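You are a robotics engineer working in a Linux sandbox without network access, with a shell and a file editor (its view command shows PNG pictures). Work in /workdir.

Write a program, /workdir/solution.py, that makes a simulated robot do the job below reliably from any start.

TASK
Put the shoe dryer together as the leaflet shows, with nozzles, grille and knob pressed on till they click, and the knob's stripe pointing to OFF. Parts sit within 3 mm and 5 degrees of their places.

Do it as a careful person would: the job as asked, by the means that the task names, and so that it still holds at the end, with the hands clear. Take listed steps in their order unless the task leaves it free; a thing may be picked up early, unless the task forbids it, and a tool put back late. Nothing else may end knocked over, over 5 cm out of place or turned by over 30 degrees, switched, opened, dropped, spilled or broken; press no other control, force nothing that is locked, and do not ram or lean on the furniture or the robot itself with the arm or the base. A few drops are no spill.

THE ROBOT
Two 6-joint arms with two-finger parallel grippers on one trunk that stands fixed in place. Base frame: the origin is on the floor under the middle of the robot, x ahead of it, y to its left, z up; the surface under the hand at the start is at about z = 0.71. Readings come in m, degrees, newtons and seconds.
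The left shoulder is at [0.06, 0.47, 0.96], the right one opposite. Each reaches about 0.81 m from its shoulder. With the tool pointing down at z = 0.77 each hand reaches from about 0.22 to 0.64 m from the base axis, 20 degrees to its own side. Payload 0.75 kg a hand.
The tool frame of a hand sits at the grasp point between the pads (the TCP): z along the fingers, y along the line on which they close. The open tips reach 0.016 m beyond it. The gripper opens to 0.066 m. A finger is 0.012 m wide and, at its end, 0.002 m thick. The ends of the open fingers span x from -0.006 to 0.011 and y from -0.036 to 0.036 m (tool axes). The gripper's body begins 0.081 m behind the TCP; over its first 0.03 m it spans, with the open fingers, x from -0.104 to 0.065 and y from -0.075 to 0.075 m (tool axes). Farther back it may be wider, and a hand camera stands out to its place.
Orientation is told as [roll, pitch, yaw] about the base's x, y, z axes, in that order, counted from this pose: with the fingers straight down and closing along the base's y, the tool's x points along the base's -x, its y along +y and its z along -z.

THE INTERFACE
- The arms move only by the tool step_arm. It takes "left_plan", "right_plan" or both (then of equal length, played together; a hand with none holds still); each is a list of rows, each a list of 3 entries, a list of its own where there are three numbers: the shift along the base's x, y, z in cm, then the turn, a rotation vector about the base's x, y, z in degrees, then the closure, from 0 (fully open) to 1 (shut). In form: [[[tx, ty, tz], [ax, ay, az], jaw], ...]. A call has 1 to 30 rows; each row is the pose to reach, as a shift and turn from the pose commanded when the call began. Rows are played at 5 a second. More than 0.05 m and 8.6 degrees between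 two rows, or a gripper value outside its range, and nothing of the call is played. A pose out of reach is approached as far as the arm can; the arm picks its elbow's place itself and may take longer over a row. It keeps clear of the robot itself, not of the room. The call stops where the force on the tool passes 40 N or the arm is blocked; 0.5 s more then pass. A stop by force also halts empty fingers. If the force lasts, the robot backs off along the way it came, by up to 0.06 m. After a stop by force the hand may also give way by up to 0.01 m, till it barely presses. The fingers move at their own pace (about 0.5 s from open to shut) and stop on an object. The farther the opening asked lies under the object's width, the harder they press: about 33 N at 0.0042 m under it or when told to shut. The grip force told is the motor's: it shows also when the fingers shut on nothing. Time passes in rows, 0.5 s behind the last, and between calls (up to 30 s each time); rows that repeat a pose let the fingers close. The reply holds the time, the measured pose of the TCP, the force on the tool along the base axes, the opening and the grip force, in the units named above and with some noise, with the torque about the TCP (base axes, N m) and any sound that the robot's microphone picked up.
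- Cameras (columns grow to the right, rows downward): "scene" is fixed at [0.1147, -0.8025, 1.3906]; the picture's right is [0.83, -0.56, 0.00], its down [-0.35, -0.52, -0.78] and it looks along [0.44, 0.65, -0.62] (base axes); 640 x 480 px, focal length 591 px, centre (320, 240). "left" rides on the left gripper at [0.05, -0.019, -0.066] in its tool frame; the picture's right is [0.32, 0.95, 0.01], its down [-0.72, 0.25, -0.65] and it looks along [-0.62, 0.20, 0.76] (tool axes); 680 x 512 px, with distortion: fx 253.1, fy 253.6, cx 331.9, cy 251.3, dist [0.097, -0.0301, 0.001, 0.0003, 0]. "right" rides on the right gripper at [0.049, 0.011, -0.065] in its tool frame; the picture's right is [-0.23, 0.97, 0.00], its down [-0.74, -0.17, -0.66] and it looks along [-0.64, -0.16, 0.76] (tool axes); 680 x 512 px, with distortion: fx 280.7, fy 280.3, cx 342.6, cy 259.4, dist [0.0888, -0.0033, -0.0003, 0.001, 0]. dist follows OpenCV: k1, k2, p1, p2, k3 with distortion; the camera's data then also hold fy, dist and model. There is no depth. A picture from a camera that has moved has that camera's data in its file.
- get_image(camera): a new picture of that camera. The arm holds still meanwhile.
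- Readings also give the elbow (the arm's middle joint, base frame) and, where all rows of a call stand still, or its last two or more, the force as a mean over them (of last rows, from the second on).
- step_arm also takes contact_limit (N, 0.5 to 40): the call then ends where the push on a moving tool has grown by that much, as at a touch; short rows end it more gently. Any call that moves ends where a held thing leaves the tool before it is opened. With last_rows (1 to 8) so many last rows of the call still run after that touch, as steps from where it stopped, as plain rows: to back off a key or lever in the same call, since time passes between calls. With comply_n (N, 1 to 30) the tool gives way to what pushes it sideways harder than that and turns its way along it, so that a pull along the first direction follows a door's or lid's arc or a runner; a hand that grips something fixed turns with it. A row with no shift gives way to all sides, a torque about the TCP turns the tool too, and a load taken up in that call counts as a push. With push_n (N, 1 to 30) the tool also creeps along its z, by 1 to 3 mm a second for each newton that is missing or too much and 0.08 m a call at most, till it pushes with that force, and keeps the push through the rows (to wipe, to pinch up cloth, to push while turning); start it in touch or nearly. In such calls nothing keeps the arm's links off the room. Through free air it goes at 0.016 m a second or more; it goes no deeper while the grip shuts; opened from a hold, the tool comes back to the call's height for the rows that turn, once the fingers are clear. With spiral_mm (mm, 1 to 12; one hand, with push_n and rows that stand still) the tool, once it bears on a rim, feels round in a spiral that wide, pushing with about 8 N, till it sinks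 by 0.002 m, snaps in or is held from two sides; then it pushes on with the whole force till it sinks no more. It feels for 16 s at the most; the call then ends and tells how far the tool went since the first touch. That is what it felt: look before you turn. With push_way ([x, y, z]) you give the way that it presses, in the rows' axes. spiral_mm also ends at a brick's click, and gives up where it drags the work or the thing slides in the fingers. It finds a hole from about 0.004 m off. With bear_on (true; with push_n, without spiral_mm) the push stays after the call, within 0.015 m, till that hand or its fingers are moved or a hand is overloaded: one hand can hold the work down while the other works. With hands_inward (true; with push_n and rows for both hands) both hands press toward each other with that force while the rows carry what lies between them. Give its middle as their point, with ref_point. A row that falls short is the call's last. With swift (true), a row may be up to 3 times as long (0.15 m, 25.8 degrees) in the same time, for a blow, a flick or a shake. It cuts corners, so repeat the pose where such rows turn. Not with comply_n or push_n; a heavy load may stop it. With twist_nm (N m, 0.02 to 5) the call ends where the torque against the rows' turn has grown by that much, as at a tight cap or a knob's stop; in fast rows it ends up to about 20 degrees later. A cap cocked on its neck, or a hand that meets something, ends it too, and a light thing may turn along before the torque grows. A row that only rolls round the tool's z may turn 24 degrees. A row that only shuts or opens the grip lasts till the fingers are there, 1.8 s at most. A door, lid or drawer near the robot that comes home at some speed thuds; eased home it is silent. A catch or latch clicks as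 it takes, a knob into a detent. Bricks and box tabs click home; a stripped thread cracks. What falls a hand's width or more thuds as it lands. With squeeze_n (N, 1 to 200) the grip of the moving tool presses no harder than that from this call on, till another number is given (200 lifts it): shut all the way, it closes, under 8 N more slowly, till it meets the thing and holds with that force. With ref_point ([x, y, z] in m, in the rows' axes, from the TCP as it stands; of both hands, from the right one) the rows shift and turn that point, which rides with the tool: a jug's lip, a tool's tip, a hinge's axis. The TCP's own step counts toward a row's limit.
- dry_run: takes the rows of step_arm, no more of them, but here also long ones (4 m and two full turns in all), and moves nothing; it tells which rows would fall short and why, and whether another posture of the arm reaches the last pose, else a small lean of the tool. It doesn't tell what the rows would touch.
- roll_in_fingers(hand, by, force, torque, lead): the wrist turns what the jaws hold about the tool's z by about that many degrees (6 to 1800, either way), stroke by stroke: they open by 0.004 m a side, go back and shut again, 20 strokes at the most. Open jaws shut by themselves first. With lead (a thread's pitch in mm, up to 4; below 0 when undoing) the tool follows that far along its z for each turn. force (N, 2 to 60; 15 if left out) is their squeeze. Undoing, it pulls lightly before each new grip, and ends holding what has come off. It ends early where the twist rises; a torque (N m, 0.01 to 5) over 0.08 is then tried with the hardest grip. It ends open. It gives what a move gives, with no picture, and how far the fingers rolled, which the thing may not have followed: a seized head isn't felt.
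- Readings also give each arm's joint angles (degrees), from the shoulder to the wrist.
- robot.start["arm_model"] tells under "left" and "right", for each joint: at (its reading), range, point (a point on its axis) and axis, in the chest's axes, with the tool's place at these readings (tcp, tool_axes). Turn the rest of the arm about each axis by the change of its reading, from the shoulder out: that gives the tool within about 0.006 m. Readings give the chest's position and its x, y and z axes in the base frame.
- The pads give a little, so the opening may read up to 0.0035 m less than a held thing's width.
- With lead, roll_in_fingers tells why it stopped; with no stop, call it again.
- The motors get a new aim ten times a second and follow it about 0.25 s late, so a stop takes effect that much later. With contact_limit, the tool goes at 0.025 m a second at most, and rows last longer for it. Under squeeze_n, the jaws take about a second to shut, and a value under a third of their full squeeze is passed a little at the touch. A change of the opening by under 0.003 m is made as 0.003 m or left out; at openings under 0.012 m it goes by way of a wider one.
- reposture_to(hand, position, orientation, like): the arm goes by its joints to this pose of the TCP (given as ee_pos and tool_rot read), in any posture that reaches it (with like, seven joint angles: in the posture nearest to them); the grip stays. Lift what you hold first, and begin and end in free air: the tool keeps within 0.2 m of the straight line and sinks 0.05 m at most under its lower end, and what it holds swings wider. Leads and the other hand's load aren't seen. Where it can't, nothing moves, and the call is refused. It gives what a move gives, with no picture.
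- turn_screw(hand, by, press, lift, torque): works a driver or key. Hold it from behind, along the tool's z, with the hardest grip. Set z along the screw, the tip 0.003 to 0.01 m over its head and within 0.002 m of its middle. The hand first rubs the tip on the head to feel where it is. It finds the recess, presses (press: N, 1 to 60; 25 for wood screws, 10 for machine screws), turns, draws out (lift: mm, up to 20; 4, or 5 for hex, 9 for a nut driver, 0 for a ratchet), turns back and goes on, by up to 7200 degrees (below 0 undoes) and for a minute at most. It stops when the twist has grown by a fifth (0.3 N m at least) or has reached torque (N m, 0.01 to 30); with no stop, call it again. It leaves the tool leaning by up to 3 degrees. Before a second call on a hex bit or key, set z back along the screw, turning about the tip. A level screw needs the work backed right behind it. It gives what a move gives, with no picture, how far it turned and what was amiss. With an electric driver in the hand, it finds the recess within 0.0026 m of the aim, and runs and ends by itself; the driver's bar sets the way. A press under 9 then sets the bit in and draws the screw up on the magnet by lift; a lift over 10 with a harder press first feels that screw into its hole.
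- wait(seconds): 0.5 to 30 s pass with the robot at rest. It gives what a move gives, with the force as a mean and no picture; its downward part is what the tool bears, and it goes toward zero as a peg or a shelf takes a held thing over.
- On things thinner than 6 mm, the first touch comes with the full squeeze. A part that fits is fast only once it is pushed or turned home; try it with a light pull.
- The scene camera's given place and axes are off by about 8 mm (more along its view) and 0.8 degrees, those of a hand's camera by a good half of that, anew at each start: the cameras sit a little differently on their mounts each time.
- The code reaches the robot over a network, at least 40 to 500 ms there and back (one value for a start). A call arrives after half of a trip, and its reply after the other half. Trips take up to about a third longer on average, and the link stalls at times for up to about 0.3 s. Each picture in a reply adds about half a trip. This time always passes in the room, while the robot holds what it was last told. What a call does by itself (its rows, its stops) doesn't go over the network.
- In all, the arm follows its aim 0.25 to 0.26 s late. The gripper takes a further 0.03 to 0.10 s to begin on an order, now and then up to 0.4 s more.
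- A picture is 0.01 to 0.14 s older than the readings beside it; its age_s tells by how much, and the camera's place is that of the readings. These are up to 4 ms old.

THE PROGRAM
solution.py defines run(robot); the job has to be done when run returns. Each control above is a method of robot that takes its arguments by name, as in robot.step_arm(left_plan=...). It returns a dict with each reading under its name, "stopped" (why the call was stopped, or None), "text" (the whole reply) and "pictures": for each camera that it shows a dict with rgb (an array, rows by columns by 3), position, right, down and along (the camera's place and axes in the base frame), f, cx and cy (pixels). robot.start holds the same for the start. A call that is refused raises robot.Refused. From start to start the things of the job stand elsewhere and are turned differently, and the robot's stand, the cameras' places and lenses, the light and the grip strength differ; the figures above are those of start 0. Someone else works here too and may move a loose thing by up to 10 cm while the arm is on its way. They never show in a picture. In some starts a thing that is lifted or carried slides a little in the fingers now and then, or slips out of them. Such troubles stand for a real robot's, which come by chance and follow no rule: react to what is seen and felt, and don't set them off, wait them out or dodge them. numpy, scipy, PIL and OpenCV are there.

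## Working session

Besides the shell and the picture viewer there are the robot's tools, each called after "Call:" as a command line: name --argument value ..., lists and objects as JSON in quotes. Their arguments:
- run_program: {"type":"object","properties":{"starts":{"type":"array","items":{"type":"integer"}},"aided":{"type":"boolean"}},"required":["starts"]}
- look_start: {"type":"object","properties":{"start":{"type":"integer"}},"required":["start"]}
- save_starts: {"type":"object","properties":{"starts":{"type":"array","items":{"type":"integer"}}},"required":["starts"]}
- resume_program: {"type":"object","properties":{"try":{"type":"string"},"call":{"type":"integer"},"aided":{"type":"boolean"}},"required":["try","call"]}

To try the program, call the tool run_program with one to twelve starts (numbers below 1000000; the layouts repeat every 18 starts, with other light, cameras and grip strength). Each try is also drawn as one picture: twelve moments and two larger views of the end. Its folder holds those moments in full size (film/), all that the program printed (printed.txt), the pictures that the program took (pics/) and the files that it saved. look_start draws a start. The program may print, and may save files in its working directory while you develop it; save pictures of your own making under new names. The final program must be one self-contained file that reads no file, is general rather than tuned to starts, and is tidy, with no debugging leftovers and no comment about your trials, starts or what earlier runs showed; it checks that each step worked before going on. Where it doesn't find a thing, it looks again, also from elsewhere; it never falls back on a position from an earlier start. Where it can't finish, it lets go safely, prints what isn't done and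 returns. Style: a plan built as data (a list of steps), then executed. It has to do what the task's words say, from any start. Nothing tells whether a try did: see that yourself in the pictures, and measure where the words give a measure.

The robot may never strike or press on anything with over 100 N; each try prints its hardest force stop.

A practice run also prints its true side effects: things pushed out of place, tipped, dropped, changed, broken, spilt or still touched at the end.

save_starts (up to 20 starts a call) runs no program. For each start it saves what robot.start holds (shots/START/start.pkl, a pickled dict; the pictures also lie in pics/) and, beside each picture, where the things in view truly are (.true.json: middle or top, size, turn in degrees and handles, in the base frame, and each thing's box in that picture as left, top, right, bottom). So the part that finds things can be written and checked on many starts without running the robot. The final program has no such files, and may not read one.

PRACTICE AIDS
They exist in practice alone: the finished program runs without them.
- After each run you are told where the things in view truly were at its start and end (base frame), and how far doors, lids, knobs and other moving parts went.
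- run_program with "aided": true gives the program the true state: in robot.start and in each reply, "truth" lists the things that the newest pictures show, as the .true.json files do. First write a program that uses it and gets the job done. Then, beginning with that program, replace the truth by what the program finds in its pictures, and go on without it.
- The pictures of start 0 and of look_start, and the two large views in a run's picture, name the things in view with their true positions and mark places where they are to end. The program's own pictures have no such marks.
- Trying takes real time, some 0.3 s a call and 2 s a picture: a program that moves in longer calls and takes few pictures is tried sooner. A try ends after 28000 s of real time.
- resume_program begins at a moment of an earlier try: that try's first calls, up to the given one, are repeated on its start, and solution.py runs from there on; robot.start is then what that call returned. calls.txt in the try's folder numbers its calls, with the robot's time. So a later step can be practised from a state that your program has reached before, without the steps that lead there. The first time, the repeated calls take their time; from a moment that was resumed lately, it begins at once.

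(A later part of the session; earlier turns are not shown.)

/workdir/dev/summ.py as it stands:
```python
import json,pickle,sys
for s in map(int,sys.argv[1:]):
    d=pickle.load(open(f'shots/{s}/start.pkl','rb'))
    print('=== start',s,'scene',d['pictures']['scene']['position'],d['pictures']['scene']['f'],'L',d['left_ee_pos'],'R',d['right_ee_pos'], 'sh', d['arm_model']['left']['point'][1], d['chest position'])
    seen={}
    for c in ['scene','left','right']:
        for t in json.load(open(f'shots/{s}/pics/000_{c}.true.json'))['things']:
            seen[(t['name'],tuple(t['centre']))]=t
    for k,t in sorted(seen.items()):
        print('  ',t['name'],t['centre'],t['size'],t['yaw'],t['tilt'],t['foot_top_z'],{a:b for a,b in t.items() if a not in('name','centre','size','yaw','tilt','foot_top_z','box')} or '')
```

```bash
cd /workdir; ls -R runs/003_start0; cat runs/003_start0/calls.txt | cut -c1-200; grep -vE "^left_|^chest" runs/003_start0/printed.txt | cut -c1-600 | head -90
```

```text
runs/003_start0:
calls.txt
film
film.png
log.pkl
pics
printed.txt
solution.py

runs/003_start0/film:
00_0s.png
01_0s.png
02_5s.png
03_5s.png
04_11s.png
05_11s.png
06_18s.png
07_18s.png
08_18s.png
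09_18s.png
10_18s.png
11_18s.png

runs/003_start0/pics:
000_left.json
000_left.png
000_right.json
000_right.png
000_scene.json
000_scene.png
003_right.json
003_right.png
006_right.json
006_right.png
008_right.json
008_right.png
010_right.json
010_right.png
013_right.json
013_right.png
015_right.json
015_right.png
017_right.json
017_right.png
020_left.json
020_left.png
021_scene.json
021_scene.png
1 1.7 s step_arm
2 3.7 s step_arm
3 4.0 s get_image
4 5.3 s step_arm
5 5.5 s get_image
6 6.8 s step_arm
7 7.2 s get_image
8 9.1 s step_arm
9 9.3 s get_image
10 10.9 s step_arm
11 11.2 s get_image
12 12.7 s step_arm
13 13.0 s get_image
14 14.9 s step_arm
15 15.1 s get_image
16 17.6 s step_arm
17 17.8 s get_image
18 18.2 s get_image
dict_keys(['stopped', 'text', 'time_s', 'left_ee_pos', 'left_tool_rot', 'left_wrist_force', 'left_moment', 'left_gripper_width', 'left_grasp_force', 'left_joint angles', 'left_elbow', 'right_ee_pos', 'right_tool_rot', 'right_wrist_force', 'right_moment', 'right_gripper_width', 'right_grasp_force', 'right_joint angles', 'right_elbow', 'chest position', 'chest axes', 'truth', 'pictures', 'arm_model'])
[{'name': 'shoe dryer', 'centre': [0.504, -0.095, 0.751], 'size': [0.237, 0.152, 0.082], 'yaw': -97.0, 'tilt': 0, 'foot_top_z': [0.71, 0.791]}, {'name': 'drip cup', 'centre': [0.449, 0.268, 0.726], 'size': [0.053, 0.051, 0.017], 'yaw': -179.0, 'tilt': 0, 'foot_top_z': [0.718, 0.735]}, {'name': 'air pipe', 'centre': [0.61, 0.242, 0.775], 'size': [0.027, 0.027, 0.114], 'yaw': 161.0, 'tilt': 0, 'foot_top_z': [0.718, 0.831]}, {'name': 'drip cup', 'centre': [0.53, 0.129, 0.726], 'size': [0.053, 0.051, 0.017], 'yaw': -97.0, 'tilt': 0, 'foot_top_z': [0.718, 0.735]}, {'name': 'air pipe', 'centre': [0.
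GO left [0.35, 0.3, 1.0] [0, 0, 0] 5 real 1.09 []
time_s: 1.7
right_ee_pos: [0.2798, -0.0774, 1.0356]
right_tool_rot: [-0.5, 0.2, 0.0]
right_wrist_force: [2.3, 4.8, 2.8]
right_moment: [-0.09, 0.11, 0.0]
right_gripper_width: 0.066
right_grasp_force: 0.1
right_joint angles: [60.8, 18.6, 0.0, 69.6, -0.1, 92.4, 60.7]
right_elbow: [0.1341, -0.337, 1.2252]
left joints allow a turn about the tool's z of: [200.0, -140.0]
GO right [0.45, -0.095, 0.9] [0, 0, 0] 6 real 1.23 []
time_s: 3.7
right_ee_pos: [0.4439, -0.0995, 0.903]
right_tool_rot: [-0.1, 0.0, -0.2]
right_wrist_force: [-8.1, -7.1, -0.6]
right_moment: [-0.17, 0.1, 0.02]
right_gripper_width: 0.066
right_grasp_force: 0.1
right_joint angles: [44.0, 39.8, 0.0, 59.7, -0.1, 80.6, 44.2]
right_elbow: [0.231, -0.305, 1.1519]
right joints allow a turn about the tool's z of: [130.0, -210.0]
PIC right 0.83 dict_keys(['stopped', 'text', 'taken', 'truth', 'pictures'])
taken
GO right [0.5, -0.095, 0.86] [0, 0, 0] 2 real 0.74 []
time_s: 5.3
right_ee_pos: [0.4948, -0.0969, 0.8638]
right_tool_rot: [0.2, -0.2, -0.3]
right_wrist_force: [-9.5, -8.7, -0.2]
right_moment: [0.02, -0.15, -0.04]
right_gripper_width: 0.066
right_grasp_force: 0.0
right_joint angles: [40.6, 52.4, 0.0, 43.8, 0.0, 83.6, 40.8]
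right_elbow: [0.2679, -0.2921, 1.096]
right joints allow a turn about the tool's z of: [130.0, -210.0]
PIC right 0.78 dict_keys(['stopped', 'text', 'taken', 'truth', 'pictures'])
taken
GO right [0.5, -0.095, 0.86] [0, 30, 0] 4 real 0.76 []
time_s: 6.8
right_ee_pos: [0.498, -0.0944, 0.8666]
right_tool_rot: [1.1, 7.9, -0.3]
right_wrist_force: [-1.7, -0.8, 1.5]
right_moment: [0.06, -0.17, -0.03]
right_gripper_width: 0.066
right_grasp_force: 0.1
right_joint angles: [38.6, 65.5, 0.0, 17.9, 5.9, 102.0, 39.9]
right_elbow: [0.2929, -0.284, 1.03]
right hand out of reach, approached as far as the arm can: row 2 (row 2: joint 2 at its end (1 is at the shoulder); short by 0.002 m and 6.0 degrees)
right joints allow a turn about the tool's z of: [130.0, -210.0]
PIC right 0.72 dict_keys(['stopped', 'text', 'taken', 'truth', 'pictures'])
taken
GO right [0.47, -0.16, 0.82] [0, 0, 0] 4 real 1.14 []
time_s: 9.1
right_ee_pos: [0.461, -0.1678, 0.803]
right_tool_rot: [-1.1, -19.3, 0.4]
right_wrist_force: [4.5, 5.1, -3.7]
right_moment: [-0.05, 0.12, -0.09]
right_gripper_width: 0.066
right_grasp_force: 0.0
right_joint angles: [42.4, 33.9, 0.0, 94.0, -21.3, 40.2, 57.0]
right_elbow: [0.2199, -0.3241, 1.176]
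right joints allow a turn about the tool's z of: [110.0, -230.0]
PIC right 0.79 dict_keys(['stopped', 'text', 'taken', 'truth', 'pictures'])
taken
GO right [0.47, -0.16, 0.82] [0, 0, 0] 1 real 0.9 []
time_s: 10.9
right_ee_pos: [0.4606, -0.1665, 0.8032]
right_tool_rot: [-1.0, -19.4, 0.8]
right_wrist_force: [-0.4, 0.4, -3.2]
right_mean force: [0.75, 1.03, -4.06]
right_moment: [-0.06, 0.0, -0.02]
right_gripper_width: 0.0
right_grasp_force: 25.3
right_joint angles: [42.4, 33.9, 0.0, 94.0, -21.2, 40.1, 56.6]
right_elbow: [0.2199, -0.3241, 1.176]
right joints allow a turn about the tool's z of: [110.0, -230.0]
PIC right 0.8 dict_keys(['stopped', 'text', 'taken', 'truth', 'pictures'])
taken
GO right [0.37, -0.21, 0.8] [0, 0, 0] 3 real 0.99 []
time_s: 12.7
right_ee_pos: [0.3677, -0.2142, 0.7985]
right_tool_rot: [-0.6, -20.5, 0.1]
right_wrist_force: [4.1, 4.9, -4.4]
right_moment: [-0.1, 0.05, -0.08]
right_gripper_width: 0.066
right_grasp_force: 0.2
right_joint angles: [47.3, 20.9, 0.0, 120.3, -32.8, 29.2, 74.9]
right_elbow: [0.1699, -0.3508, 1.219]
```

View /workdir/runs/003_start0/film.png

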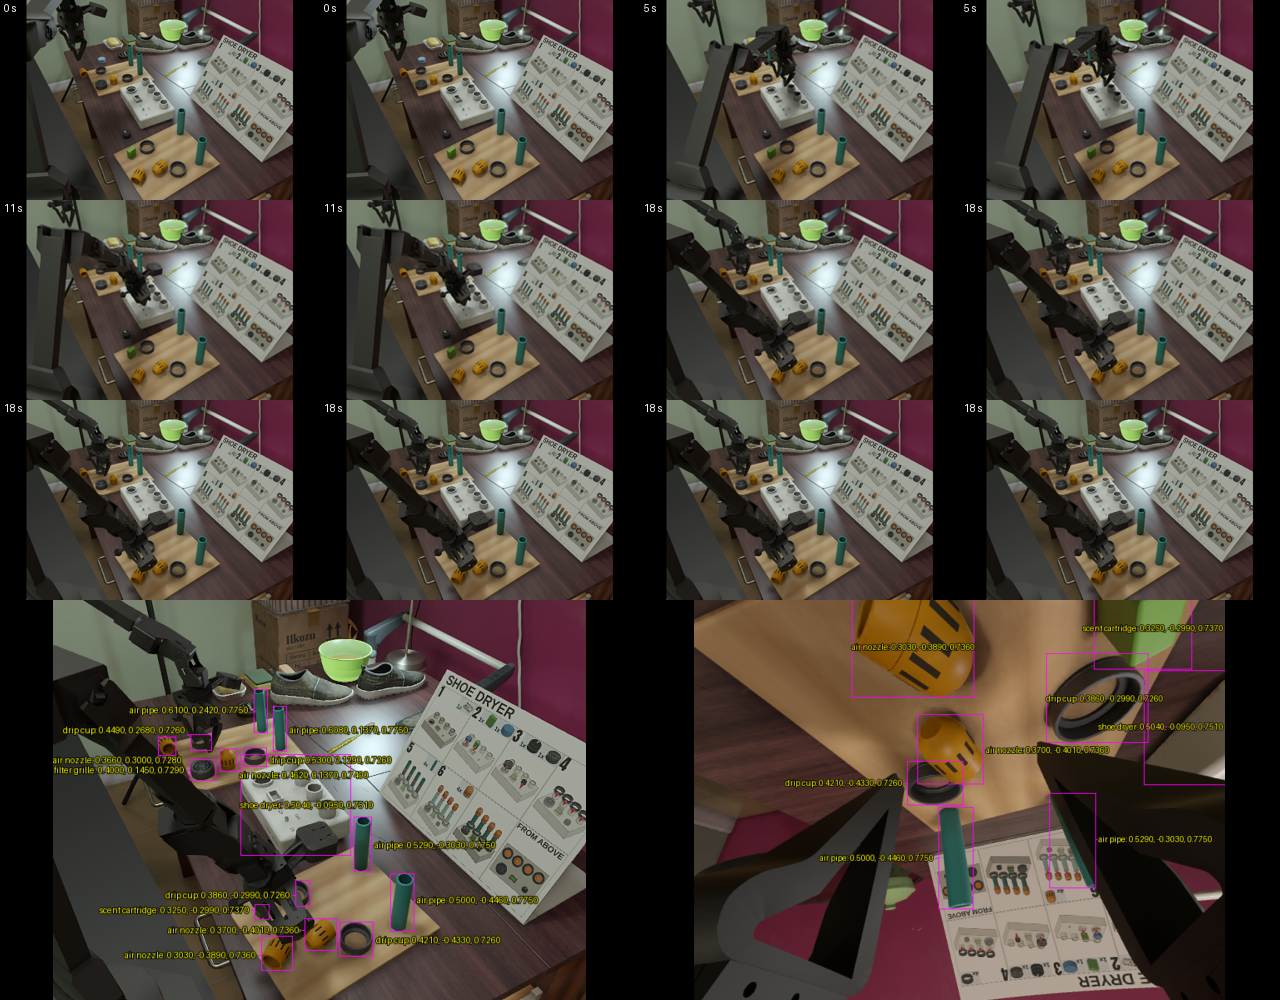

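```bash
cd /workdir; cat > dev/mont.py <<'E'
import sys,cv2,numpy as np
def mont(ims,cols,out,scale=1.0,labels=None):
    ims=[cv2.imread(i) if isinstance(i,str) else i for i in ims]
    ims=[cv2.resize(i,None,fx=scale,fy=scale,interpolation=cv2.INTER_AREA if scale<1 else cv2.INTER_CUBIC) for i in ims]
    h=max(i.shape[0] for i in ims);w=max(i.shape[1] for i in ims)
    rows=(len(ims)+cols-1)//cols
    M=np.zeros((rows*h,cols*w,3),np.uint8)
    for k,i in enumerate(ims):
        r,c=divmod(k,cols);M[r*h:r*h+i.shape[0],c*w:c*w+i.shape[1]]=i
        if labels: cv2.putText(M,str(labels[k]),(c*w+4,r*h+16),0,0.5,(0,255,255),1)
    cv2.imwrite(out,M)
if __name__=='__main__':
    mont(sys.argv[4:],int(sys.argv[2]),sys.argv[1],float(sys.argv[3]),[a.split('/')[-1] for a in sys.argv[4:]])
E
p=runs/003_start0/pics; python3 dev/mont.py view/a.png 3 1 $p/003_right.png $p/006_right.png $p/010_right.png $p/013_right.png $p/015_right.png $p/020_left.png
```

```text
(no output)
```

View /workdir/view/a.png

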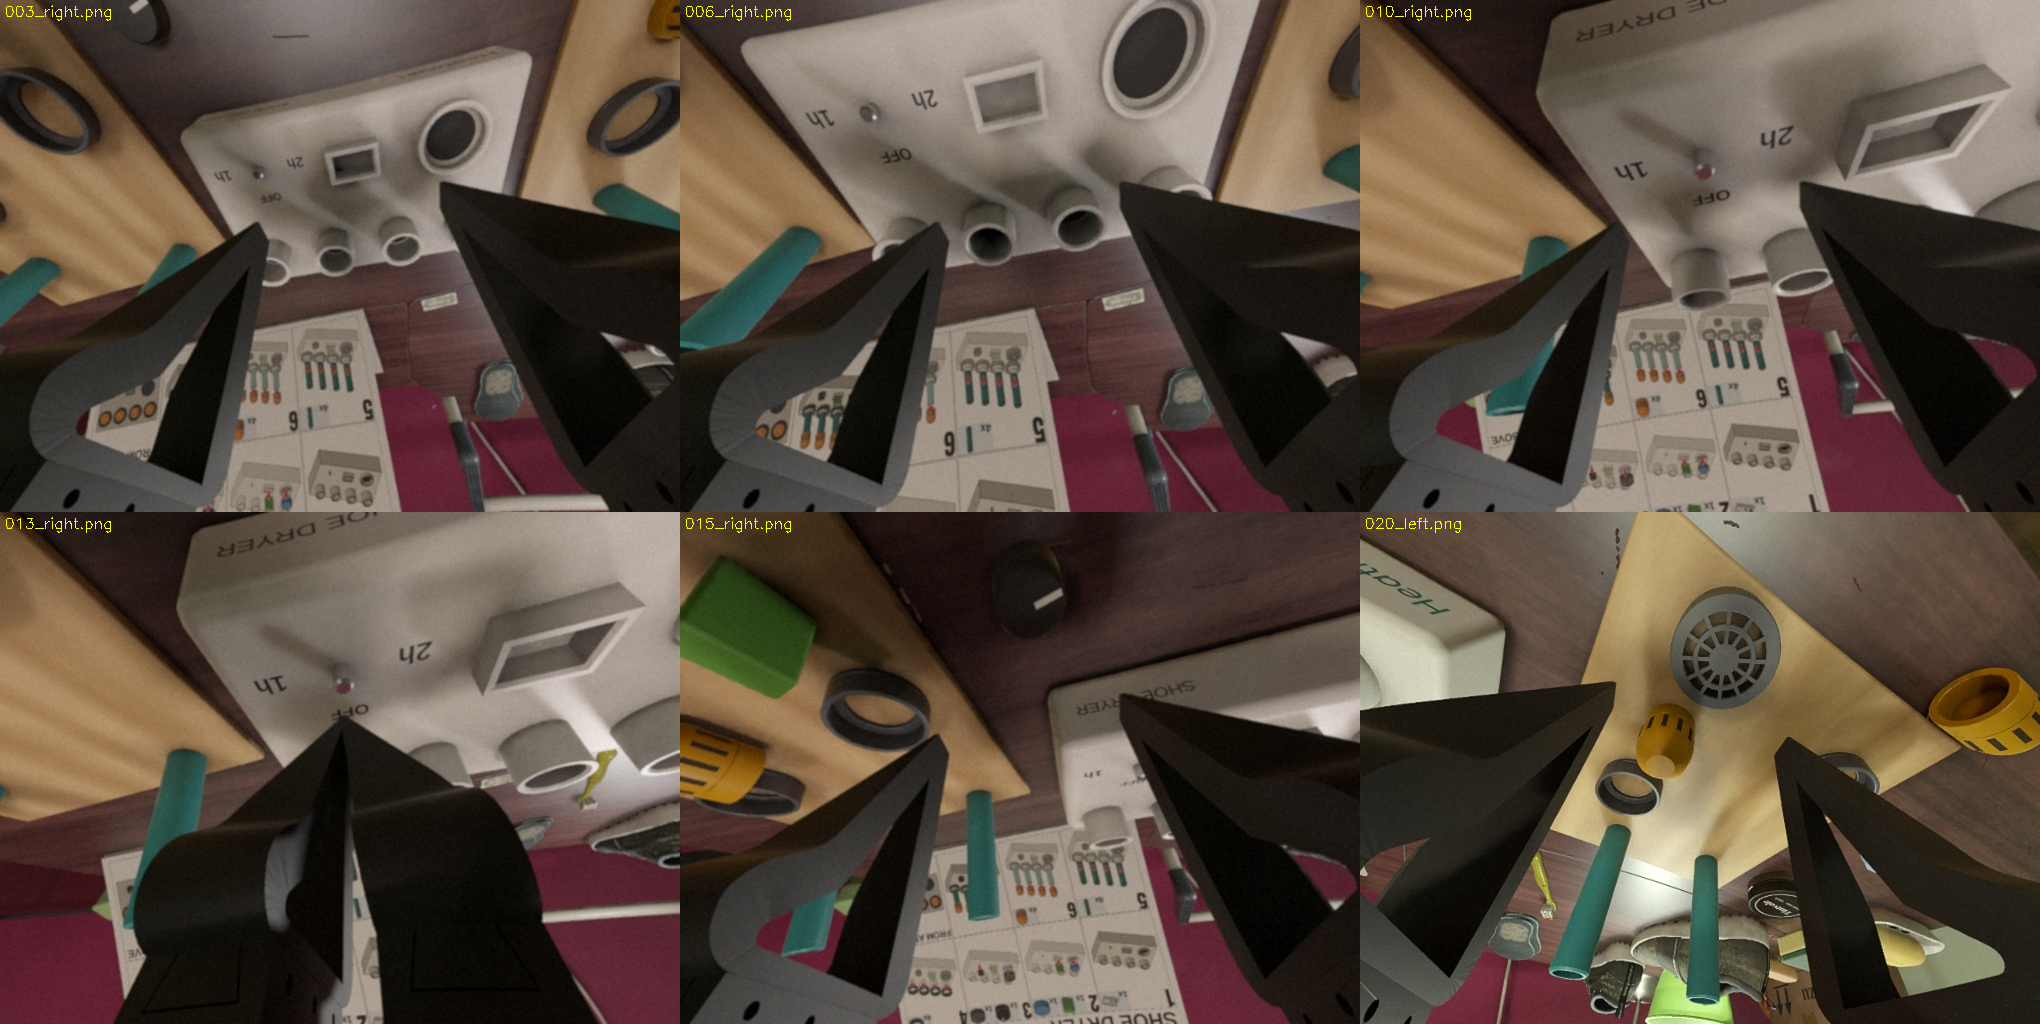

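Call:
save_starts --starts '[18,19,20,21,22,23,24,25,26,27,28,29,30,31,32,33,34,35,36,54]'

```text
shots/18: start.pkl, pics/000_scene.true.json, pics/000_right.true.json, pics/000_left.true.json
shots/19: start.pkl, pics/000_scene.true.json, pics/000_right.true.json, pics/000_left.true.json
shots/20: start.pkl, pics/000_scene.true.json, pics/000_right.true.json, pics/000_left.true.json
shots/21: start.pkl, pics/000_scene.true.json, pics/000_right.true.json, pics/000_left.true.json
shots/22: start.pkl, pics/000_scene.true.json, pics/000_right.true.json, pics/000_left.true.json
shots/23: start.pkl, pics/000_scene.true.json, pics/000_right.true.json, pics/000_left.true.json
shots/24: start.pkl, pics/000_scene.true.json, pics/000_right.true.json, pics/000_left.true.json
shots/25: start.pkl, pics/000_scene.true.json, pics/000_right.true.json, pics/000_left.true.json
shots/26: start.pkl, pics/000_scene.true.json, pics/000_right.true.json, pics/000_left.true.json
shots/27: start.pkl, pics/000_scene.true.json, pics/000_right.true.json, pics/000_left.true.json
shots/28: start.pkl, pics/000_scene.true.json, pics/000_right.true.json, pics/000_left.true.json
shots/29: start.pkl, pics/000_scene.true.json, pics/000_right.true.json, pics/000_left.true.json
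shots/30: start.pkl, pics/000_scene.true.json, pics/000_right.true.json, pics/000_left.true.json
shots/31: start.pkl, pics/000_scene.true.json, pics/000_right.true.json, pics/000_left.true.json
shots/32: start.pkl, pics/000_scene.true.json, pics/000_right.true.json, pics/000_left.true.json
shots/33: start.pkl, pics/000_scene.true.json, pics/000_right.true.json, pics/000_left.true.json
shots/34: start.pkl, pics/000_scene.true.json, pics/000_right.true.json, pics/000_left.true.json
shots/35: start.pkl, pics/000_scene.true.json, pics/000_right.true.json, pics/000_left.true.json
shots/36: start.pkl, pics/000_scene.true.json, pics/000_right.true.json, pics/000_left.true.json
shots/54: start.pkl, pics/000_scene.true.json, pics/000_right.true.json, pics/000_left.true.json
```

```bash
cd /workdir; python3 dev/summ.py 0 18 36 | cut -c1-110; python3 dev/summ.py $(seq 18 36) 54 > /tmp/all2.txt; grep dryer /tmp/all2.txt;  grep -E "pipe|cup|filter|scent" /tmp/all2.txt | awk '$10!=0'; grep nozzle /tmp/all2.txt | awk '$10!=0 && $10!=90'
```

```text
=== start 0 scene [ 0.1147 -0.8025  1.3906] 590.6 L [0.3236, 0.1441, 1.0559] R [0.2794, -0.0778, 1.0356] sh [0
   air filter [0.5, 0.382, 0.719] [0.04, 0.04, 0.018] 154.0 0 [0.71, 0.728] 
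   air nozzle [0.303, -0.389, 0.736] [0.036, 0.036, 0.046] 25.0 90 [0.718, 0.754] 
   air nozzle [0.366, 0.3, 0.728] [0.036, 0.036, 0.046] 84.0 90 [0.71, 0.746] 
   air nozzle [0.37, -0.401, 0.736] [0.036, 0.036, 0.046] -171.0 90 [0.718, 0.754] 
   air nozzle [0.462, 0.137, 0.74] [0.036, 0.036, 0.046] -97.0 0 [0.718, 0.763] 
   air pipe [0.5, -0.446, 0.775] [0.027, 0.027, 0.114] -88.0 0 [0.718, 0.831] 
   air pipe [0.529, -0.303, 0.775] [0.027, 0.027, 0.114] 141.0 0 [0.718, 0.831] 
   air pipe [0.608, 0.137, 0.775] [0.027, 0.027, 0.114] -27.0 0 [0.718, 0.831] 
   air pipe [0.61, 0.242, 0.775] [0.027, 0.027, 0.114] 161.0 0 [0.718, 0.831] 
   drip cup [0.386, -0.299, 0.726] [0.053, 0.051, 0.017] 83.0 0 [0.718, 0.735] 
   drip cup [0.421, -0.433, 0.726] [0.053, 0.051, 0.017] -29.0 0 [0.718, 0.735] 
   drip cup [0.449, 0.268, 0.726] [0.053, 0.051, 0.017] -179.0 0 [0.718, 0.735] 
   drip cup [0.53, 0.129, 0.726] [0.053, 0.051, 0.017] -97.0 0 [0.718, 0.735] 
   filter grille [0.4, 0.145, 0.729] [0.055, 0.053, 0.022] -97.0 0 [0.718, 0.739] 
   scent cartridge [0.325, -0.299, 0.737] [0.028, 0.015, 0.038] -166.0 0 [0.718, 0.756] 
   shoe dryer [0.504, -0.095, 0.751] [0.237, 0.152, 0.082] -97.0 0 [0.71, 0.791] 
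=== start 18 scene [ 0.1903 -0.2927  1.8048] 497.1 L [0.3742, 0.1865, 0.9806] R [0.2742, -0.0952, 1.0558] sh [
   air filter [0.5, 0.382, 0.719] [0.04, 0.04, 0.018] 154.0 0 [0.71, 0.728] 
   air nozzle [0.303, -0.389, 0.736] [0.036, 0.036, 0.046] 25.0 90 [0.718, 0.754] 
   air nozzle [0.366, 0.3, 0.728] [0.036, 0.036, 0.046] 84.0 90 [0.71, 0.746] 
   air nozzle [0.37, -0.401, 0.736] [0.036, 0.036, 0.046] -171.0 90 [0.718, 0.754] 
   air nozzle [0.462, 0.137, 0.74] [0.036, 0.036, 0.046] -97.0 0 [0.718, 0.763] 
   air pipe [0.5, -0.446, 0.775] [0.027, 0.027, 0.114] -88.0 0 [0.718, 0.831] 
   air pipe [0.529, -0.303, 0.775] [0.027, 0.027, 0.114] 141.0 0 [0.718, 0.831] 
   air pipe [0.608, 0.137, 0.775] [0.027, 0.027, 0.114] -27.0 0 [0.718, 0.831] 
   air pipe [0.61, 0.242, 0.775] [0.027, 0.027, 0.114] 161.0 0 [0.718, 0.831] 
   drip cup [0.386, -0.299, 0.726] [0.053, 0.051, 0.017] 83.0 0 [0.718, 0.735] 
   drip cup [0.421, -0.433, 0.726] [0.053, 0.051, 0.017] -29.0 0 [0.718, 0.735] 
   drip cup [0.449, 0.268, 0.726] [0.053, 0.051, 0.017] -179.0 0 [0.718, 0.735] 
   drip cup [0.53, 0.129, 0.726] [0.053, 0.051, 0.017] -97.0 0 [0.718, 0.735] 
   filter grille [0.4, 0.145, 0.729] [0.055, 0.053, 0.022] -97.0 0 [0.718, 0.739] 
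   scent cartridge [0.325, -0.299, 0.737] [0.028, 0.015, 0.038] -166.0 0 [0.718, 0.756] 
   shoe dryer [0.504, -0.095, 0.751] [0.237, 0.152, 0.082] -97.0 0 [0.71, 0.791] 
=== start 36 scene [0.2108 0.7423 1.4465] 536.1 L [0.3218, 0.1491, 1.0661] R [0.3933, -0.142, 0.966] sh [0.06,
   air filter [0.5, 0.382, 0.719] [0.04, 0.04, 0.018] 154.0 0 [0.71, 0.728] 
   air nozzle [0.303, -0.389, 0.736] [0.036, 0.036, 0.046] 25.0 90 [0.718, 0.754] 
   air nozzle [0.366, 0.3, 0.728] [0.036, 0.036, 0.046] 84.0 90 [0.71, 0.746] 
   air nozzle [0.37, -0.401, 0.736] [0.036, 0.036, 0.046] -171.0 90 [0.718, 0.754] 
   air nozzle [0.462, 0.137, 0.74] [0.036, 0.036, 0.046] -97.0 0 [0.718, 0.763] 
   air pipe [0.501, -0.446, 0.775] [0.027, 0.027, 0.114] -88.0 0 [0.718, 0.831] 
   air pipe [0.529, -0.303, 0.775] [0.027, 0.027, 0.114] 141.0 0 [0.718, 0.831] 
   air pipe [0.608, 0.137, 0.775] [0.027, 0.027, 0.114] -27.0 0 [0.718, 0.831] 
   air pipe [0.61, 0.242, 0.775] [0.027, 0.027, 0.114] 161.0 0 [0.718, 0.831] 
   drip cup [0.386, -0.298, 0.726] [0.053, 0.051, 0.017] 83.0 0 [0.718, 0.735] 
   drip cup [0.421, -0.433, 0.726] [0.053, 0.051, 0.017] -29.0 0 [0.718, 0.735] 
   drip cup [0.449, 0.268, 0.726] [0.053, 0.051, 0.017] -179.0 0 [0.718, 0.735] 
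   drip cup [0.53, 0.129, 0.726] [0.053, 0.051, 0.017] -97.0 0 [0.718, 0.735] 
   filter grille [0.4, 0.145, 0.729] [0.055, 0.053, 0.022] -97.0 0 [0.718, 0.739] 
   scent cartridge [0.325, -0.299, 0.737] [0.028, 0.015, 0.038] -166.0 0 [0.718, 0.756] 
   shoe dryer [0.504, -0.095, 0.751] [0.237, 0.152, 0.082] -97.0 0 [0.71, 0.791] 
   shoe dryer [0.504, -0.095, 0.751] [0.237, 0.152, 0.082] -97.0 0 [0.71, 0.791] 
   shoe dryer [0.47, 0.004, 0.746] [0.236, 0.151, 0.081] -88.0 0 [0.705, 0.787] 
   shoe dryer [0.515, -0.08, 0.753] [0.233, 0.149, 0.08] -86.0 0 [0.713, 0.793] 
   shoe dryer [0.478, -0.035, 0.745] [0.246, 0.157, 0.084] -89.0 0 [0.703, 0.787] 
   shoe dryer [0.556, -0.096, 0.75] [0.247, 0.158, 0.085] -84.0 0 [0.707, 0.792] 
   shoe dryer [0.497, -0.068, 0.757] [0.241, 0.154, 0.083] -94.0 0 [0.716, 0.798] 
   shoe dryer [0.459, -0.177, 0.75] [0.248, 0.159, 0.085] -96.0 0 [0.707, 0.792] 
   shoe dryer [0.474, -0.06, 0.745] [0.234, 0.15, 0.081] -87.0 0 [0.704, 0.785] 
   shoe dryer [0.544, -0.097, 0.753] [0.246, 0.158, 0.085] -87.0 0 [0.711, 0.795] 
   shoe dryer [0.47, 0.063, 0.761] [0.243, 0.156, 0.084] -84.0 0 [0.719, 0.803] 
   shoe dryer [0.435, -0.114, 0.748] [0.244, 0.156, 0.084] -93.0 0 [0.706, 0.789] 
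   shoe dryer [0.426, -0.169, 0.761] [0.247, 0.158, 0.085] -93.0 0 [0.719, 0.804] 
   shoe dryer [0.478, 0.05, 0.752] [0.241, 0.155, 0.083] -87.0 0 [0.71, 0.794] 
   shoe dryer [0.484, -0.053, 0.745] [0.249, 0.159, 0.086] -85.0 0 [0.702, 0.788] 
   shoe dryer [0.485, -0.021, 0.752] [0.24, 0.154, 0.083] -90.0 0 [0.711, 0.794] 
   shoe dryer [0.54, -0.13, 0.76] [0.243, 0.156, 0.084] -92.0 0 [0.718, 0.802] 
   shoe dryer [0.504, -0.163, 0.753] [0.238, 0.152, 0.082] -84.0 0 [0.713, 0.794] 
   shoe dryer [0.466, -0.021, 0.752] [0.24, 0.154, 0.083] -83.0 0 [0.711, 0.794] 
   shoe dryer [0.504, -0.095, 0.751] [0.237, 0.152, 0.082] -97.0 0 [0.71, 0.791] 
   shoe dryer [0.504, -0.095, 0.751] [0.237, 0.152, 0.082] -97.0 0 [0.71, 0.791] 
   air filter [0.455, 0.415, 0.719] [0.04, 0.04, 0.018] 34.0 15 [0.703, 0.735] 
   scent cartridge [0.356, -0.37, 0.735] [0.028, 0.015, 0.037] -164.0 18 [0.713, 0.757] 
   drip cup [0.298, -0.208, 0.716] [0.055, 0.052, 0.018] -164.0 10 [0.701, 0.731] 
   scent cartridge [0.277, -0.348, 0.71] [0.029, 0.016, 0.039] 135.0 90 [0.703, 0.718] 
   air filter [0.329, 0.327, 0.729] [0.041, 0.041, 0.018] -167.0 16 [0.714, 0.745] 
   air filter [0.309, 0.197, 0.72] [0.042, 0.042, 0.019] -56.0 13 [0.705, 0.736] 
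   scent cartridge [0.238, -0.413, 0.722] [0.03, 0.016, 0.04] 7.0 90 [0.707, 0.737] 
   air filter [0.308, 0.167, 0.733] [0.041, 0.041, 0.018] 26.0 16 [0.716, 0.749] 
   drip cup [0.323, -0.372, 0.733] [0.055, 0.052, 0.018] 50.0 13 [0.716, 0.75] 
   drip cup [0.354, -0.284, 0.732] [0.055, 0.052, 0.018] 45.0 12 [0.716, 0.749] 
   air filter [0.325, 0.231, 0.727] [0.04, 0.04, 0.018] -21.0 20 [0.71, 0.745] 
   drip cup [0.453, 0.259, 0.725] [0.053, 0.051, 0.017] 12.0 10 [0.712, 0.738] 
   drip cup [0.268, 0.383, 0.723] [0.054, 0.051, 0.017] 5.0 9 [0.711, 0.736] 
   air nozzle [0.545, -0.246, 0.736] [0.037, 0.037, 0.047] 121.0 81 [0.713, 0.76] 
   air nozzle [0.262, 0.451, 0.74] [0.037, 0.037, 0.047] 129.0 113 [0.711, 0.77] 
```

```bash
cd /workdir
cat > dev/kin.py <<'E'
import numpy as np
from scipy.spatial.transform import Rotation as Rot
R0=np.diag([-1.,1,-1])
L1=np.hypot(.3,.06); A1=np.arctan2(.06,.3); L2=.3; L3=.1997
LO=np.radians([-175,-104,2,-175,-105,-175]); HI=np.radians([175,70,178,175,126,175])
def rx(a): c,s=np.cos(a),np.sin(a); return np.array([[1,0,0],[0,c,-s],[0,s,c]])
def ry(a): c,s=np.cos(a),np.sin(a); return np.array([[c,0,s],[0,1,0],[-s,0,c]])
def rz(a): c,s=np.cos(a),np.sin(a); return np.array([[c,-s,0],[s,c,0],[0,0,1]])
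def pose(R,p):
    T=np.eye(4);T[:3,:3]=R;T[:3,3]=p;return T
SG={'left':-1,'right':1}
def shoulder(h): return np.array([.06,-.47*SG[h],.96])
def fk(h,q):
    s=SG[h]
    R=rz(s*q[0])@ry(q[1]); p=shoulder(h)+R@[.06,0,.3]
    R=R@ry(q[2]); p=p+R@[0,0,L2]
    R=R@rz(s*q[3])@ry(q[4])@rz(s*q[5])
    return pose(R,p+R@[0,0,L3])
def ik(h,T,near):
    s=SG[h]
    w=T[:3,3]-L3*T[:3,2]-shoulder(h)
    d=np.linalg.norm(w)
    c=(d*d-L1*L1-L2*L2)/(2*L1*L2)
    if abs(c)>1: return None
    b=np.arccos(c); a=np.arctan2(w[1],w[0])
    q1=np.arctan2(np.hypot(w[0],w[1]),w[2])-np.arctan2(L2*np.sin(b),L1+L2*np.cos(b))-A1
    q2=b+A1
    M=(rz(a)@ry(q1+q2)).T@T[:3,:3]
    best=None
    for f in(1,-1):
        q=np.array([s*a,q1,q2,s*np.arctan2(f*M[1,2],f*M[0,2]),f*np.arccos(np.clip(M[2,2],-1,1)),s*np.arctan2(f*M[2,1],-f*M[2,0])])
        if best is None or np.abs(q-near).sum()<np.abs(best-near).sum(): best=q
    return best
def rpose(r,h): return pose(Rot.from_euler('xyz',r[h+'_tool_rot'],degrees=True).as_matrix()@R0,r[h+'_ee_pos'])
def rq(r,h): return np.radians(np.array(r[h+'_joint angles'])[[0,1,3,4,5,6]])
def tool(p,yaw,tilt,spin=0):
    return pose(rz(np.radians(yaw))@ry(-np.radians(tilt))@R0@rz(np.radians(spin)),p)
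E
python3 - <<'E'
import sys,pickle;sys.path.insert(0,'dev')
from kin import *
np.set_printoptions(precision=3,suppress=True)
log=pickle.load(open('runs/003_start0/log.pkl','rb'))+[pickle.load(open(f'shots/{s}/start.pkl','rb')) for s in range(6)]
for r in log:
    if 'time_s' not in r: continue
    for h in SG:
        T=rpose(r,h);F=fk(h,rq(r,h));E=np.linalg.inv(F)@T
        print(h,(T[:3,3]-F[:3,3])*1e3,Rot.from_matrix(E[:3,:3]).as_rotvec(degrees=True),np.degrees(ik(h,T,rq(r,h))-rq(r,h)))
E
```

```text
left [-0.41   0.426 -0.11 ] [-0.016  0.007 -0.075] [-0.02  -0.091  0.127 -0.01  -0.022  0.057]
right [-0.194 -0.32   0.673] [-0.072 -0.006  0.095] [-0.012 -0.128  0.064  0.03  -0.002  0.085]
left [-0.533  0.248 -0.472] [-0.053  0.042 -0.056] [ 0.024 -0.048  0.148 -0.024 -0.037  0.084]
right [-0.227  0.031  0.135] [-0.04  -0.003  0.016] [ 0.009 -0.067  0.094  0.027 -0.058  0.021]
left [-0.533  0.248 -0.472] [-0.053  0.042 -0.056] [ 0.024 -0.048  0.148 -0.024 -0.037  0.084]
right [-0.443  0.052  0.392] [-0.069 -0.049  0.1  ] [ 0.026 -0.218  0.343  0.02  -0.207  0.123]
left [-0.433  0.248 -0.472] [-0.053  0.042 -0.056] [ 0.015 -0.032  0.13  -0.024 -0.035  0.076]
right [-0.386 -0.052  0.094] [-0.024  0.033  0.03 ] [ 0.006 -0.439  0.863  0.032 -0.412 -0.   ]
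left [-0.533  0.248 -0.372] [-0.053  0.042 -0.056] [ 0.024 -0.052  0.133 -0.024 -0.019  0.084]
right [-0.123 -0.67   0.207] [ 0.061 -0.012  0.101] [-0.029 -0.086  0.119 -0.074  0.005  0.138]
left [-0.533  0.248 -0.372] [-0.053  0.042 -0.056] [ 0.024 -0.052  0.133 -0.024 -0.019  0.084]
right [-0.523  0.216  0.413] [-0.052 -0.119  0.049] [ 0.08  -0.13   0.181 -0.153 -0.134  0.254]
left [-0.533  0.248 -0.372] [-0.053  0.042 -0.056] [ 0.024 -0.052  0.133 -0.024 -0.019  0.084]
right [0.048 0.224 0.615] [-0.129 -0.108 -0.05 ] [ 0.012 -0.122  0.079 -0.106 -0.112  0.042]
left [-0.533  0.248 -0.372] [-0.053  0.042 -0.056] [ 0.024 -0.052  0.133 -0.024 -0.019  0.084]
right [-0.052 -0.141  0.315] [-0.027 -0.042  0.07 ] [-0.039 -0.097  0.046  0.089 -0.018 -0.06 ]
left [0.023 0.252 0.113] [ 0.072 -0.005 -0.046] [-0.045 -0.067  0.101  0.06  -0.086 -0.031]
right [-0.223  0.115  0.188] [-0.01  -0.058 -0.005] [ 0.058 -0.073  0.068 -0.294 -0.014  0.338]
left [ 0.004  0.224 -0.452] [-0.015  0.074 -0.091] [-0.042  0.002  0.084  0.047 -0.028  0.052]
right [-0.112 -0.571  0.146] [-0.011 -0.042  0.099] [-0.009 -0.143  0.188 -0.031 -0.075  0.088]
left [-0.158  0.093  0.272] [-0.027 -0.074 -0.099] [ 0.02  -0.087  0.053 -0.049 -0.029  0.133]
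right [-0.183 -0.244  0.475] [-0.09  -0.056  0.097] [ 0.009 -0.204  0.265 -0.009 -0.166  0.104]
left [-0.538  0.254  0.021] [-0.011 -0.019 -0.009] [ 0.044 -0.108  0.155 -0.021 -0.05   0.055]
right [-0.292  0.377  0.775] [-0.151 -0.134  0.002] [ 0.064 -0.131  0.047 -0.012 -0.118  0.066]
left [-0.348  0.068  0.127] [-0.065 -0.051  0.002] [ 0.073 -0.042  0.032 -0.08   0.028  0.068]
right [ 0.302 -0.297  0.298] [ 0.022 -0.1    0.002] [-0.01  -0.052  0.029 -0.095 -0.018 -0.013]
left [ 0.018  0.629 -0.17 ] [-0.061 -0.046 -0.098] [-0.022 -0.087  0.15  -0.075 -0.046  0.07 ]
right [-0.225 -0.247 -0.418] [ 0.065  0.013 -0.003] [ 0.016 -0.026  0.12  -0.029 -0.034  0.013]
left [ 0.099  0.57  -0.12 ] [-0.059 -0.044 -0.098] [-0.026 -0.068  0.116 -0.072 -0.031  0.065]
right [ 0.26  -0.815  0.495] [ 0.01  -0.043  0.   ] [-0.063 -0.139  0.136 -0.041 -0.013 -0.062]
```

```bash
cd /workdir; cat > dev/exp.py <<'E'
import pickle,time
class X:
    def __init__(s,robot):
        s.r=robot; s.log=[]; s.last=robot.start
        s.cmd={h:rpose(robot.start,h) for h in SG}; s.q={h:rq(robot.start,h) for h in SG}; s.jaw={h:0 for h in SG}
    def rec(s,tag,r,**k):
        if 'time_s' in r: s.last=r
        d={a:b for a,b in s.last.items() if a not in('pictures','arm_model')}
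        d.update(tag=tag,cmd={h:s.cmd[h].copy() for h in SG},qc={h:s.q[h].copy() for h in SG},pictures=r.get('pictures',{}),truth=r.get('truth'),**k)
        s.log.append(d); return d
    def sync(s,h,T):
        q=np.degrees(ik(h,T,s.q[h]))
        r=s.r.reposture_to(hand=h,position=list(T[:3,3]),orientation=list(Rot.from_matrix(T[:3,:3]@R0.T).as_euler('xyz',degrees=True)),like=[q[0],q[1],0,*q[2:]])
        s.cmd[h]=T;s.q[h]=np.radians(q); return s.rec('sync',r)
    def play(s,h,Ts,tag='',jaw=None,**k):
        if jaw is not None: s.jaw[h]=jaw
        C=s.cmd[h]
        rows=[[list((T[:3,3]-C[:3,3])*100),list(Rot.from_matrix(T[:3,:3]@C[:3,:3].T).as_rotvec(degrees=True)),s.jaw[h]] for T in Ts]
        r=s.r.step_arm(**{h+'_plan':rows},**k)
        s.cmd[h]=Ts[-1]; s.q[h]=ik(h,Ts[-1],s.q[h])
        if r['stopped'] or 'reach' in r['text']: print('!!',tag,r['stopped'],[l for l in r['text'].split('\n') if 'reach' in l])
        return s.rec(tag,r)
    def goq(s,h,q,tag='',jaw=None,**k):
        n=1
        while True:
            Ts=[fk(h,s.q[h]+(q-s.q[h])*i/n) for i in range(n+1)]
            if all(np.linalg.norm(a[:3,3]-b[:3,3])<.04 and Rot.from_matrix(a[:3,:3].T@b[:3,:3]).magnitude()<.13 for a,b in zip(Ts,Ts[1:])): break
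            n+=1
        for i in range(1,n+1,30): r=s.play(h,Ts[i:i+30],tag,jaw,**k)
        return r
    def go(s,h,T,tag='',jaw=None,**k):
        q=ik(h,T,s.q[h])
        if q is None or (q<LO).any() or (q>HI).any(): print('unreachable',tag); return None
        return s.goq(h,q,tag,jaw,**k)
    def pic(s,c,tag=''): return s.rec('pic'+tag,s.r.get_image(camera=c),cam=c)
    def wait(s,t): return s.rec('wait',s.r.wait(seconds=t))
    def save(s): pickle.dump(s.log,open('log.pkl','wb'))
E
cat > dev/e1.py <<'E'
def run(robot):
    x=X(robot); h='right'
    r=x.sync(h,tool([.5,-.15,.9],35,25)); print(r['text'])
    x.wait(.5);x.wait(1);x.wait(4)
    q0=x.q[h].copy()
    for k in list(range(1,11))+list(range(9,-11,-1)):
        x.goq(h,q0+np.radians(.2*k)*np.array([1,1,-1,1,1,1]),'stair')
    x.wait(.5);x.wait(1);x.wait(4)
    rng=np.random.default_rng(0)
    for i in range(8):
        x.goq(h,q0+np.radians(rng.uniform(-6,6,6)),'rand'); x.wait(.5);x.wait(2)
    r=x.sync(h,x.cmd[h]); print(r['text'])
    x.wait(1)
    x.save()
E
cat dev/kin.py dev/exp.py dev/e1.py > solution.py
```

```text
(no output)
```

Call:
run_program --starts '[0,1]' --aided true

```text
start 0: the program ran to its end; ended at 94 s after 63 calls; force stops 0; side effects: none; picture: runs/005_start0/film.png
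truly, at the start (base frame, m): shoe dryer middle [0.504, -0.095, 0.751], turned -97.0 degrees; drip cup middle [0.449, 0.268, 0.726], turned -179.0 degrees; air pipe middle [0.61, 0.242, 0.775], turned 161.0 degrees; drip cup middle [0.53, 0.129, 0.726], turned -97.0 degrees; air pipe middle [0.608, 0.137, 0.775], turned -27.0 degrees; drip cup middle [0.386, -0.299, 0.726], turned 83.0 degrees; air pipe middle [0.529, -0.303, 0.775], turned 141.0 degrees; drip cup middle [0.421, -0.433, 0.726], turned -29.0 degrees; air pipe middle [0.5, -0.446, 0.775], turned -88.0 degrees; air filter middle [0.5, 0.382, 0.719], turned 154.0 degrees; scent cartridge middle [0.325, -0.299, 0.737], turned -166.0 degrees; air nozzle middle [0.366, 0.3, 0.728], turned 84.0 degrees; air nozzle middle [0.462, 0.137, 0.74], turned -97.0 degrees; air nozzle middle [0.37, -0.401, 0.736], turned -171.0 degrees; air nozzle middle [0.303, -0.389, 0.736], turned 25.0 degrees; filter grille middle [0.4, 0.145, 0.729], turned -97.0 degrees
truly, at the end (base frame, m): shoe dryer middle [0.504, -0.095, 0.751], turned -97.0 degrees; drip cup middle [0.449, 0.268, 0.726], turned -179.0 degrees; air pipe middle [0.61, 0.242, 0.775], turned 161.0 degrees; drip cup middle [0.53, 0.129, 0.726], turned -97.0 degrees; air pipe middle [0.608, 0.137, 0.775], turned -27.0 degrees; drip cup middle [0.386, -0.299, 0.726], turned 83.0 degrees; air pipe middle [0.529, -0.303, 0.775], turned 141.0 degrees; drip cup middle [0.421, -0.433, 0.726], turned -29.0 degrees; air pipe middle [0.5, -0.446, 0.775], turned -88.0 degrees; air filter middle [0.5, 0.382, 0.719], turned 154.0 degrees; scent cartridge middle [0.325, -0.299, 0.737], turned -166.0 degrees; air nozzle middle [0.366, 0.3, 0.728], turned 84.0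 degrees; air nozzle middle [0.462, 0.137, 0.74], turned -97.0 degrees; air nozzle middle [0.37, -0.401, 0.736], turned -171.0 degrees; air nozzle middle [0.303, -0.389, 0.736], turned 25.0 degrees; filter grille middle [0.4, 0.145, 0.729], turned -97.0 degrees
time_s: 1.9
left_ee_pos: [0.3235, 0.1441, 1.0559]
left_tool_rot: [0.7, 0.5, -0.1]
left_wrist_force: [-1.1, 1.9, -2.2]
left_moment: [-0.05, -0.15, -0.01]
left_gripper_width: 0.066
left_grasp_force: 0.1
left_joint angles: [51.1, 12.3, 0.0, 74.7, 0.0, 93.8, 50.9]
left_elbow: [0.137, 0.3751, 1.2398]
right_ee_pos: [0.4975, -0.1493, 0.8972]
right_tool_rot: [0.2, -24.5, 34.9]
right_wrist_force: [0.9, -0.3, 2.5]
right_moment: [-0.07, 0.18, -0.03]
right_gripper_width: 0.066
right_grasp_force: 0.1
right_joint angles: [36.4, 26.3, 0.0, 88.0, -0.6, 41.3, 1.8]
right_elbow: [0.2099, -0.36, 1.2031]
chest position: [-0.0001, 0.0003, 0.96]
chest axes: [[1.0, 0.0, 0.0], [0.0, 1.0, 0.0], [0.0, 0.0, 1.0]]
time_s: 91.7
left_ee_pos: [0.3235, 0.1441, 1.056]
left_tool_rot: [0.7, 0.5, -0.1]
left_wrist_force: [-1.7, 1.2, -2.1]
left_moment: [-0.07, -0.13, 0.0]
left_gripper_width: 0.066
left_grasp_force: 0.1
left_joint angles: [51.0, 12.3, 0.0, 74.7, 0.0, 93.8, 50.9]
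left_elbow: [0.137, 0.3751, 1.2398]
right_ee_pos: [0.5008, -0.1251, 0.9066]
right_tool_rot: [5.6, -28.1, 30.3]
right_wrist_force: [7.3, 6.0, -1.5]
right_moment: [-0.16, 0.09, 0.06]
right_gripper_width: 0.066
right_grasp_force: 0.1
right_joint angles: [37.2, 26.9, 0.0, 86.4, 3.7, 38.3, 3.1]
right_elbow: [0.21, -0.3558, 1.2008]
chest position: [-0.0001, 0.0003, 0.96]
chest axes: [[1.0, 0.0, 0.0], [0.0, 1.0, 0.0], [0.0, 0.0, 1.0]]

start 1: the program ran to its end; ended at 94 s after 63 calls; force stops 0; side effects: none; picture: runs/005_start1/film.png
truly, at the start (base frame, m): shoe dryer middle [0.47, 0.004, 0.746], turned -88.0 degrees; drip cup middle [0.46, 0.356, 0.722], turned -60.0 degrees; air pipe middle [0.534, 0.363, 0.77], turned -117.0 degrees; drip cup middle [0.462, 0.23, 0.722], turned -88.0 degrees; air pipe middle [0.526, 0.208, 0.77], turned 97.0 degrees; drip cup middle [0.491, -0.17, 0.722], turned -173.0 degrees; air pipe middle [0.543, -0.219, 0.77], turned 87.0 degrees; drip cup middle [0.448, -0.243, 0.722], turned 22.0 degrees; air pipe middle [0.58, -0.294, 0.77], turned -121.0 degrees; air filter middle [0.455, 0.415, 0.719], turned 34.0 degrees; scent cartridge middle [0.364, -0.29, 0.732], turned 120.0 degrees; air nozzle middle [0.327, 0.453, 0.723], turned -44.0 degrees; air nozzle middle [0.392, 0.228, 0.736], turned -88.0 degrees; air nozzle middle [0.342, -0.128, 0.723], turned -9.0 degrees; air nozzle middle [0.366, -0.353, 0.731], turned -146.0 degrees; filter grille middle [0.328, 0.225, 0.724], turned -88.0 degrees
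truly, at the end (base frame, m): shoe dryer middle [0.47, 0.004, 0.746], turned -88.0 degrees; drip cup middle [0.46, 0.356, 0.722], turned -60.0 degrees; air pipe middle [0.534, 0.363, 0.77], turned -117.0 degrees; drip cup middle [0.462, 0.23, 0.722], turned -88.0 degrees; air pipe middle [0.526, 0.208, 0.77], turned 97.0 degrees; air pipe middle [0.543, -0.219, 0.77], turned 87.0 degrees; air pipe middle [0.58, -0.294, 0.77], turned -121.0 degrees; air filter middle [0.455, 0.415, 0.719], turned 34.0 degrees; air nozzle middle [0.327, 0.453, 0.723], turned -44.0 degrees; air nozzle middle [0.392, 0.228, 0.736], turned -88.0 degrees; air nozzle middle [0.342, -0.128, 0.723], turned -9.0 degrees; air nozzle middle [0.366, -0.353, 0.731], turned -146.0 degrees; filter grille middle [0.328, 0.225, 0.724], turned -88.0 degrees; timer knob middle [0.343, -0.211, 0.723], turned 49.0 degrees; dryer knob board middle [0.461, -0.275, 0.709], turned -83.0 degrees; dryer filter board middle [0.436, 0.283, 0.709], turned -88.0 degrees
time_s: 2.2
left_ee_pos: [0.3962, 0.3679, 0.9677]
left_tool_rot: [0.2, 0.5, -0.1]
left_wrist_force: [-0.7, 0.4, -0.4]
left_moment: [0.02, 0.09, 0.01]
left_gripper_width: 0.066
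left_grasp_force: 0.0
left_joint angles: [16.9, 1.5, 0.0, 106.2, 0.0, 72.9, 16.7]
left_elbow: [0.1241, 0.4499, 1.2579]
right_ee_pos: [0.4963, -0.1509, 0.8758]
right_tool_rot: [0.0, -22.2, 35.1]
right_wrist_force: [7.3, 6.2, -2.5]
right_moment: [-0.11, 0.06, 0.01]
right_gripper_width: 0.066
right_grasp_force: 0.1
right_joint angles: [36.3, 28.7, 0.0, 87.7, -0.7, 41.4, 1.6]
right_elbow: [0.218, -0.3541, 1.194]
chest position: [0.0, -0.0, 0.9598]
chest axes: [[1.0, 0.0, 0.0], [0.0, 1.0, 0.0], [0.0, 0.0, 1.0]]
time_s: 91.7
left_ee_pos: [0.3963, 0.3679, 0.9678]
left_tool_rot: [0.2, 0.5, -0.1]
left_wrist_force: [0.0, -0.4, 0.3]
left_moment: [0.0, 0.07, 0.02]
left_gripper_width: 0.066
left_grasp_force: 0.0
left_joint angles: [16.9, 1.5, 0.0, 106.2, 0.0, 72.9, 16.7]
left_elbow: [0.1241, 0.4499, 1.2579]
right_ee_pos: [0.4978, -0.1278, 0.903]
right_tool_rot: [5.4, -27.8, 30.6]
right_wrist_force: [0.1, -1.1, -3.2]
right_moment: [-0.06, 0.04, 0.06]
right_gripper_width: 0.066
right_grasp_force: 0.1
right_joint angles: [37.2, 26.6, 0.0, 87.5, 3.8, 37.8, 2.8]
right_elbow: [0.2089, -0.3567, 1.2021]
chest position: [0.0, -0.0, 0.9598]
chest axes: [[1.0, 0.0, 0.0], [0.0, 1.0, 0.0], [0.0, 0.0, 1.0]]
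```

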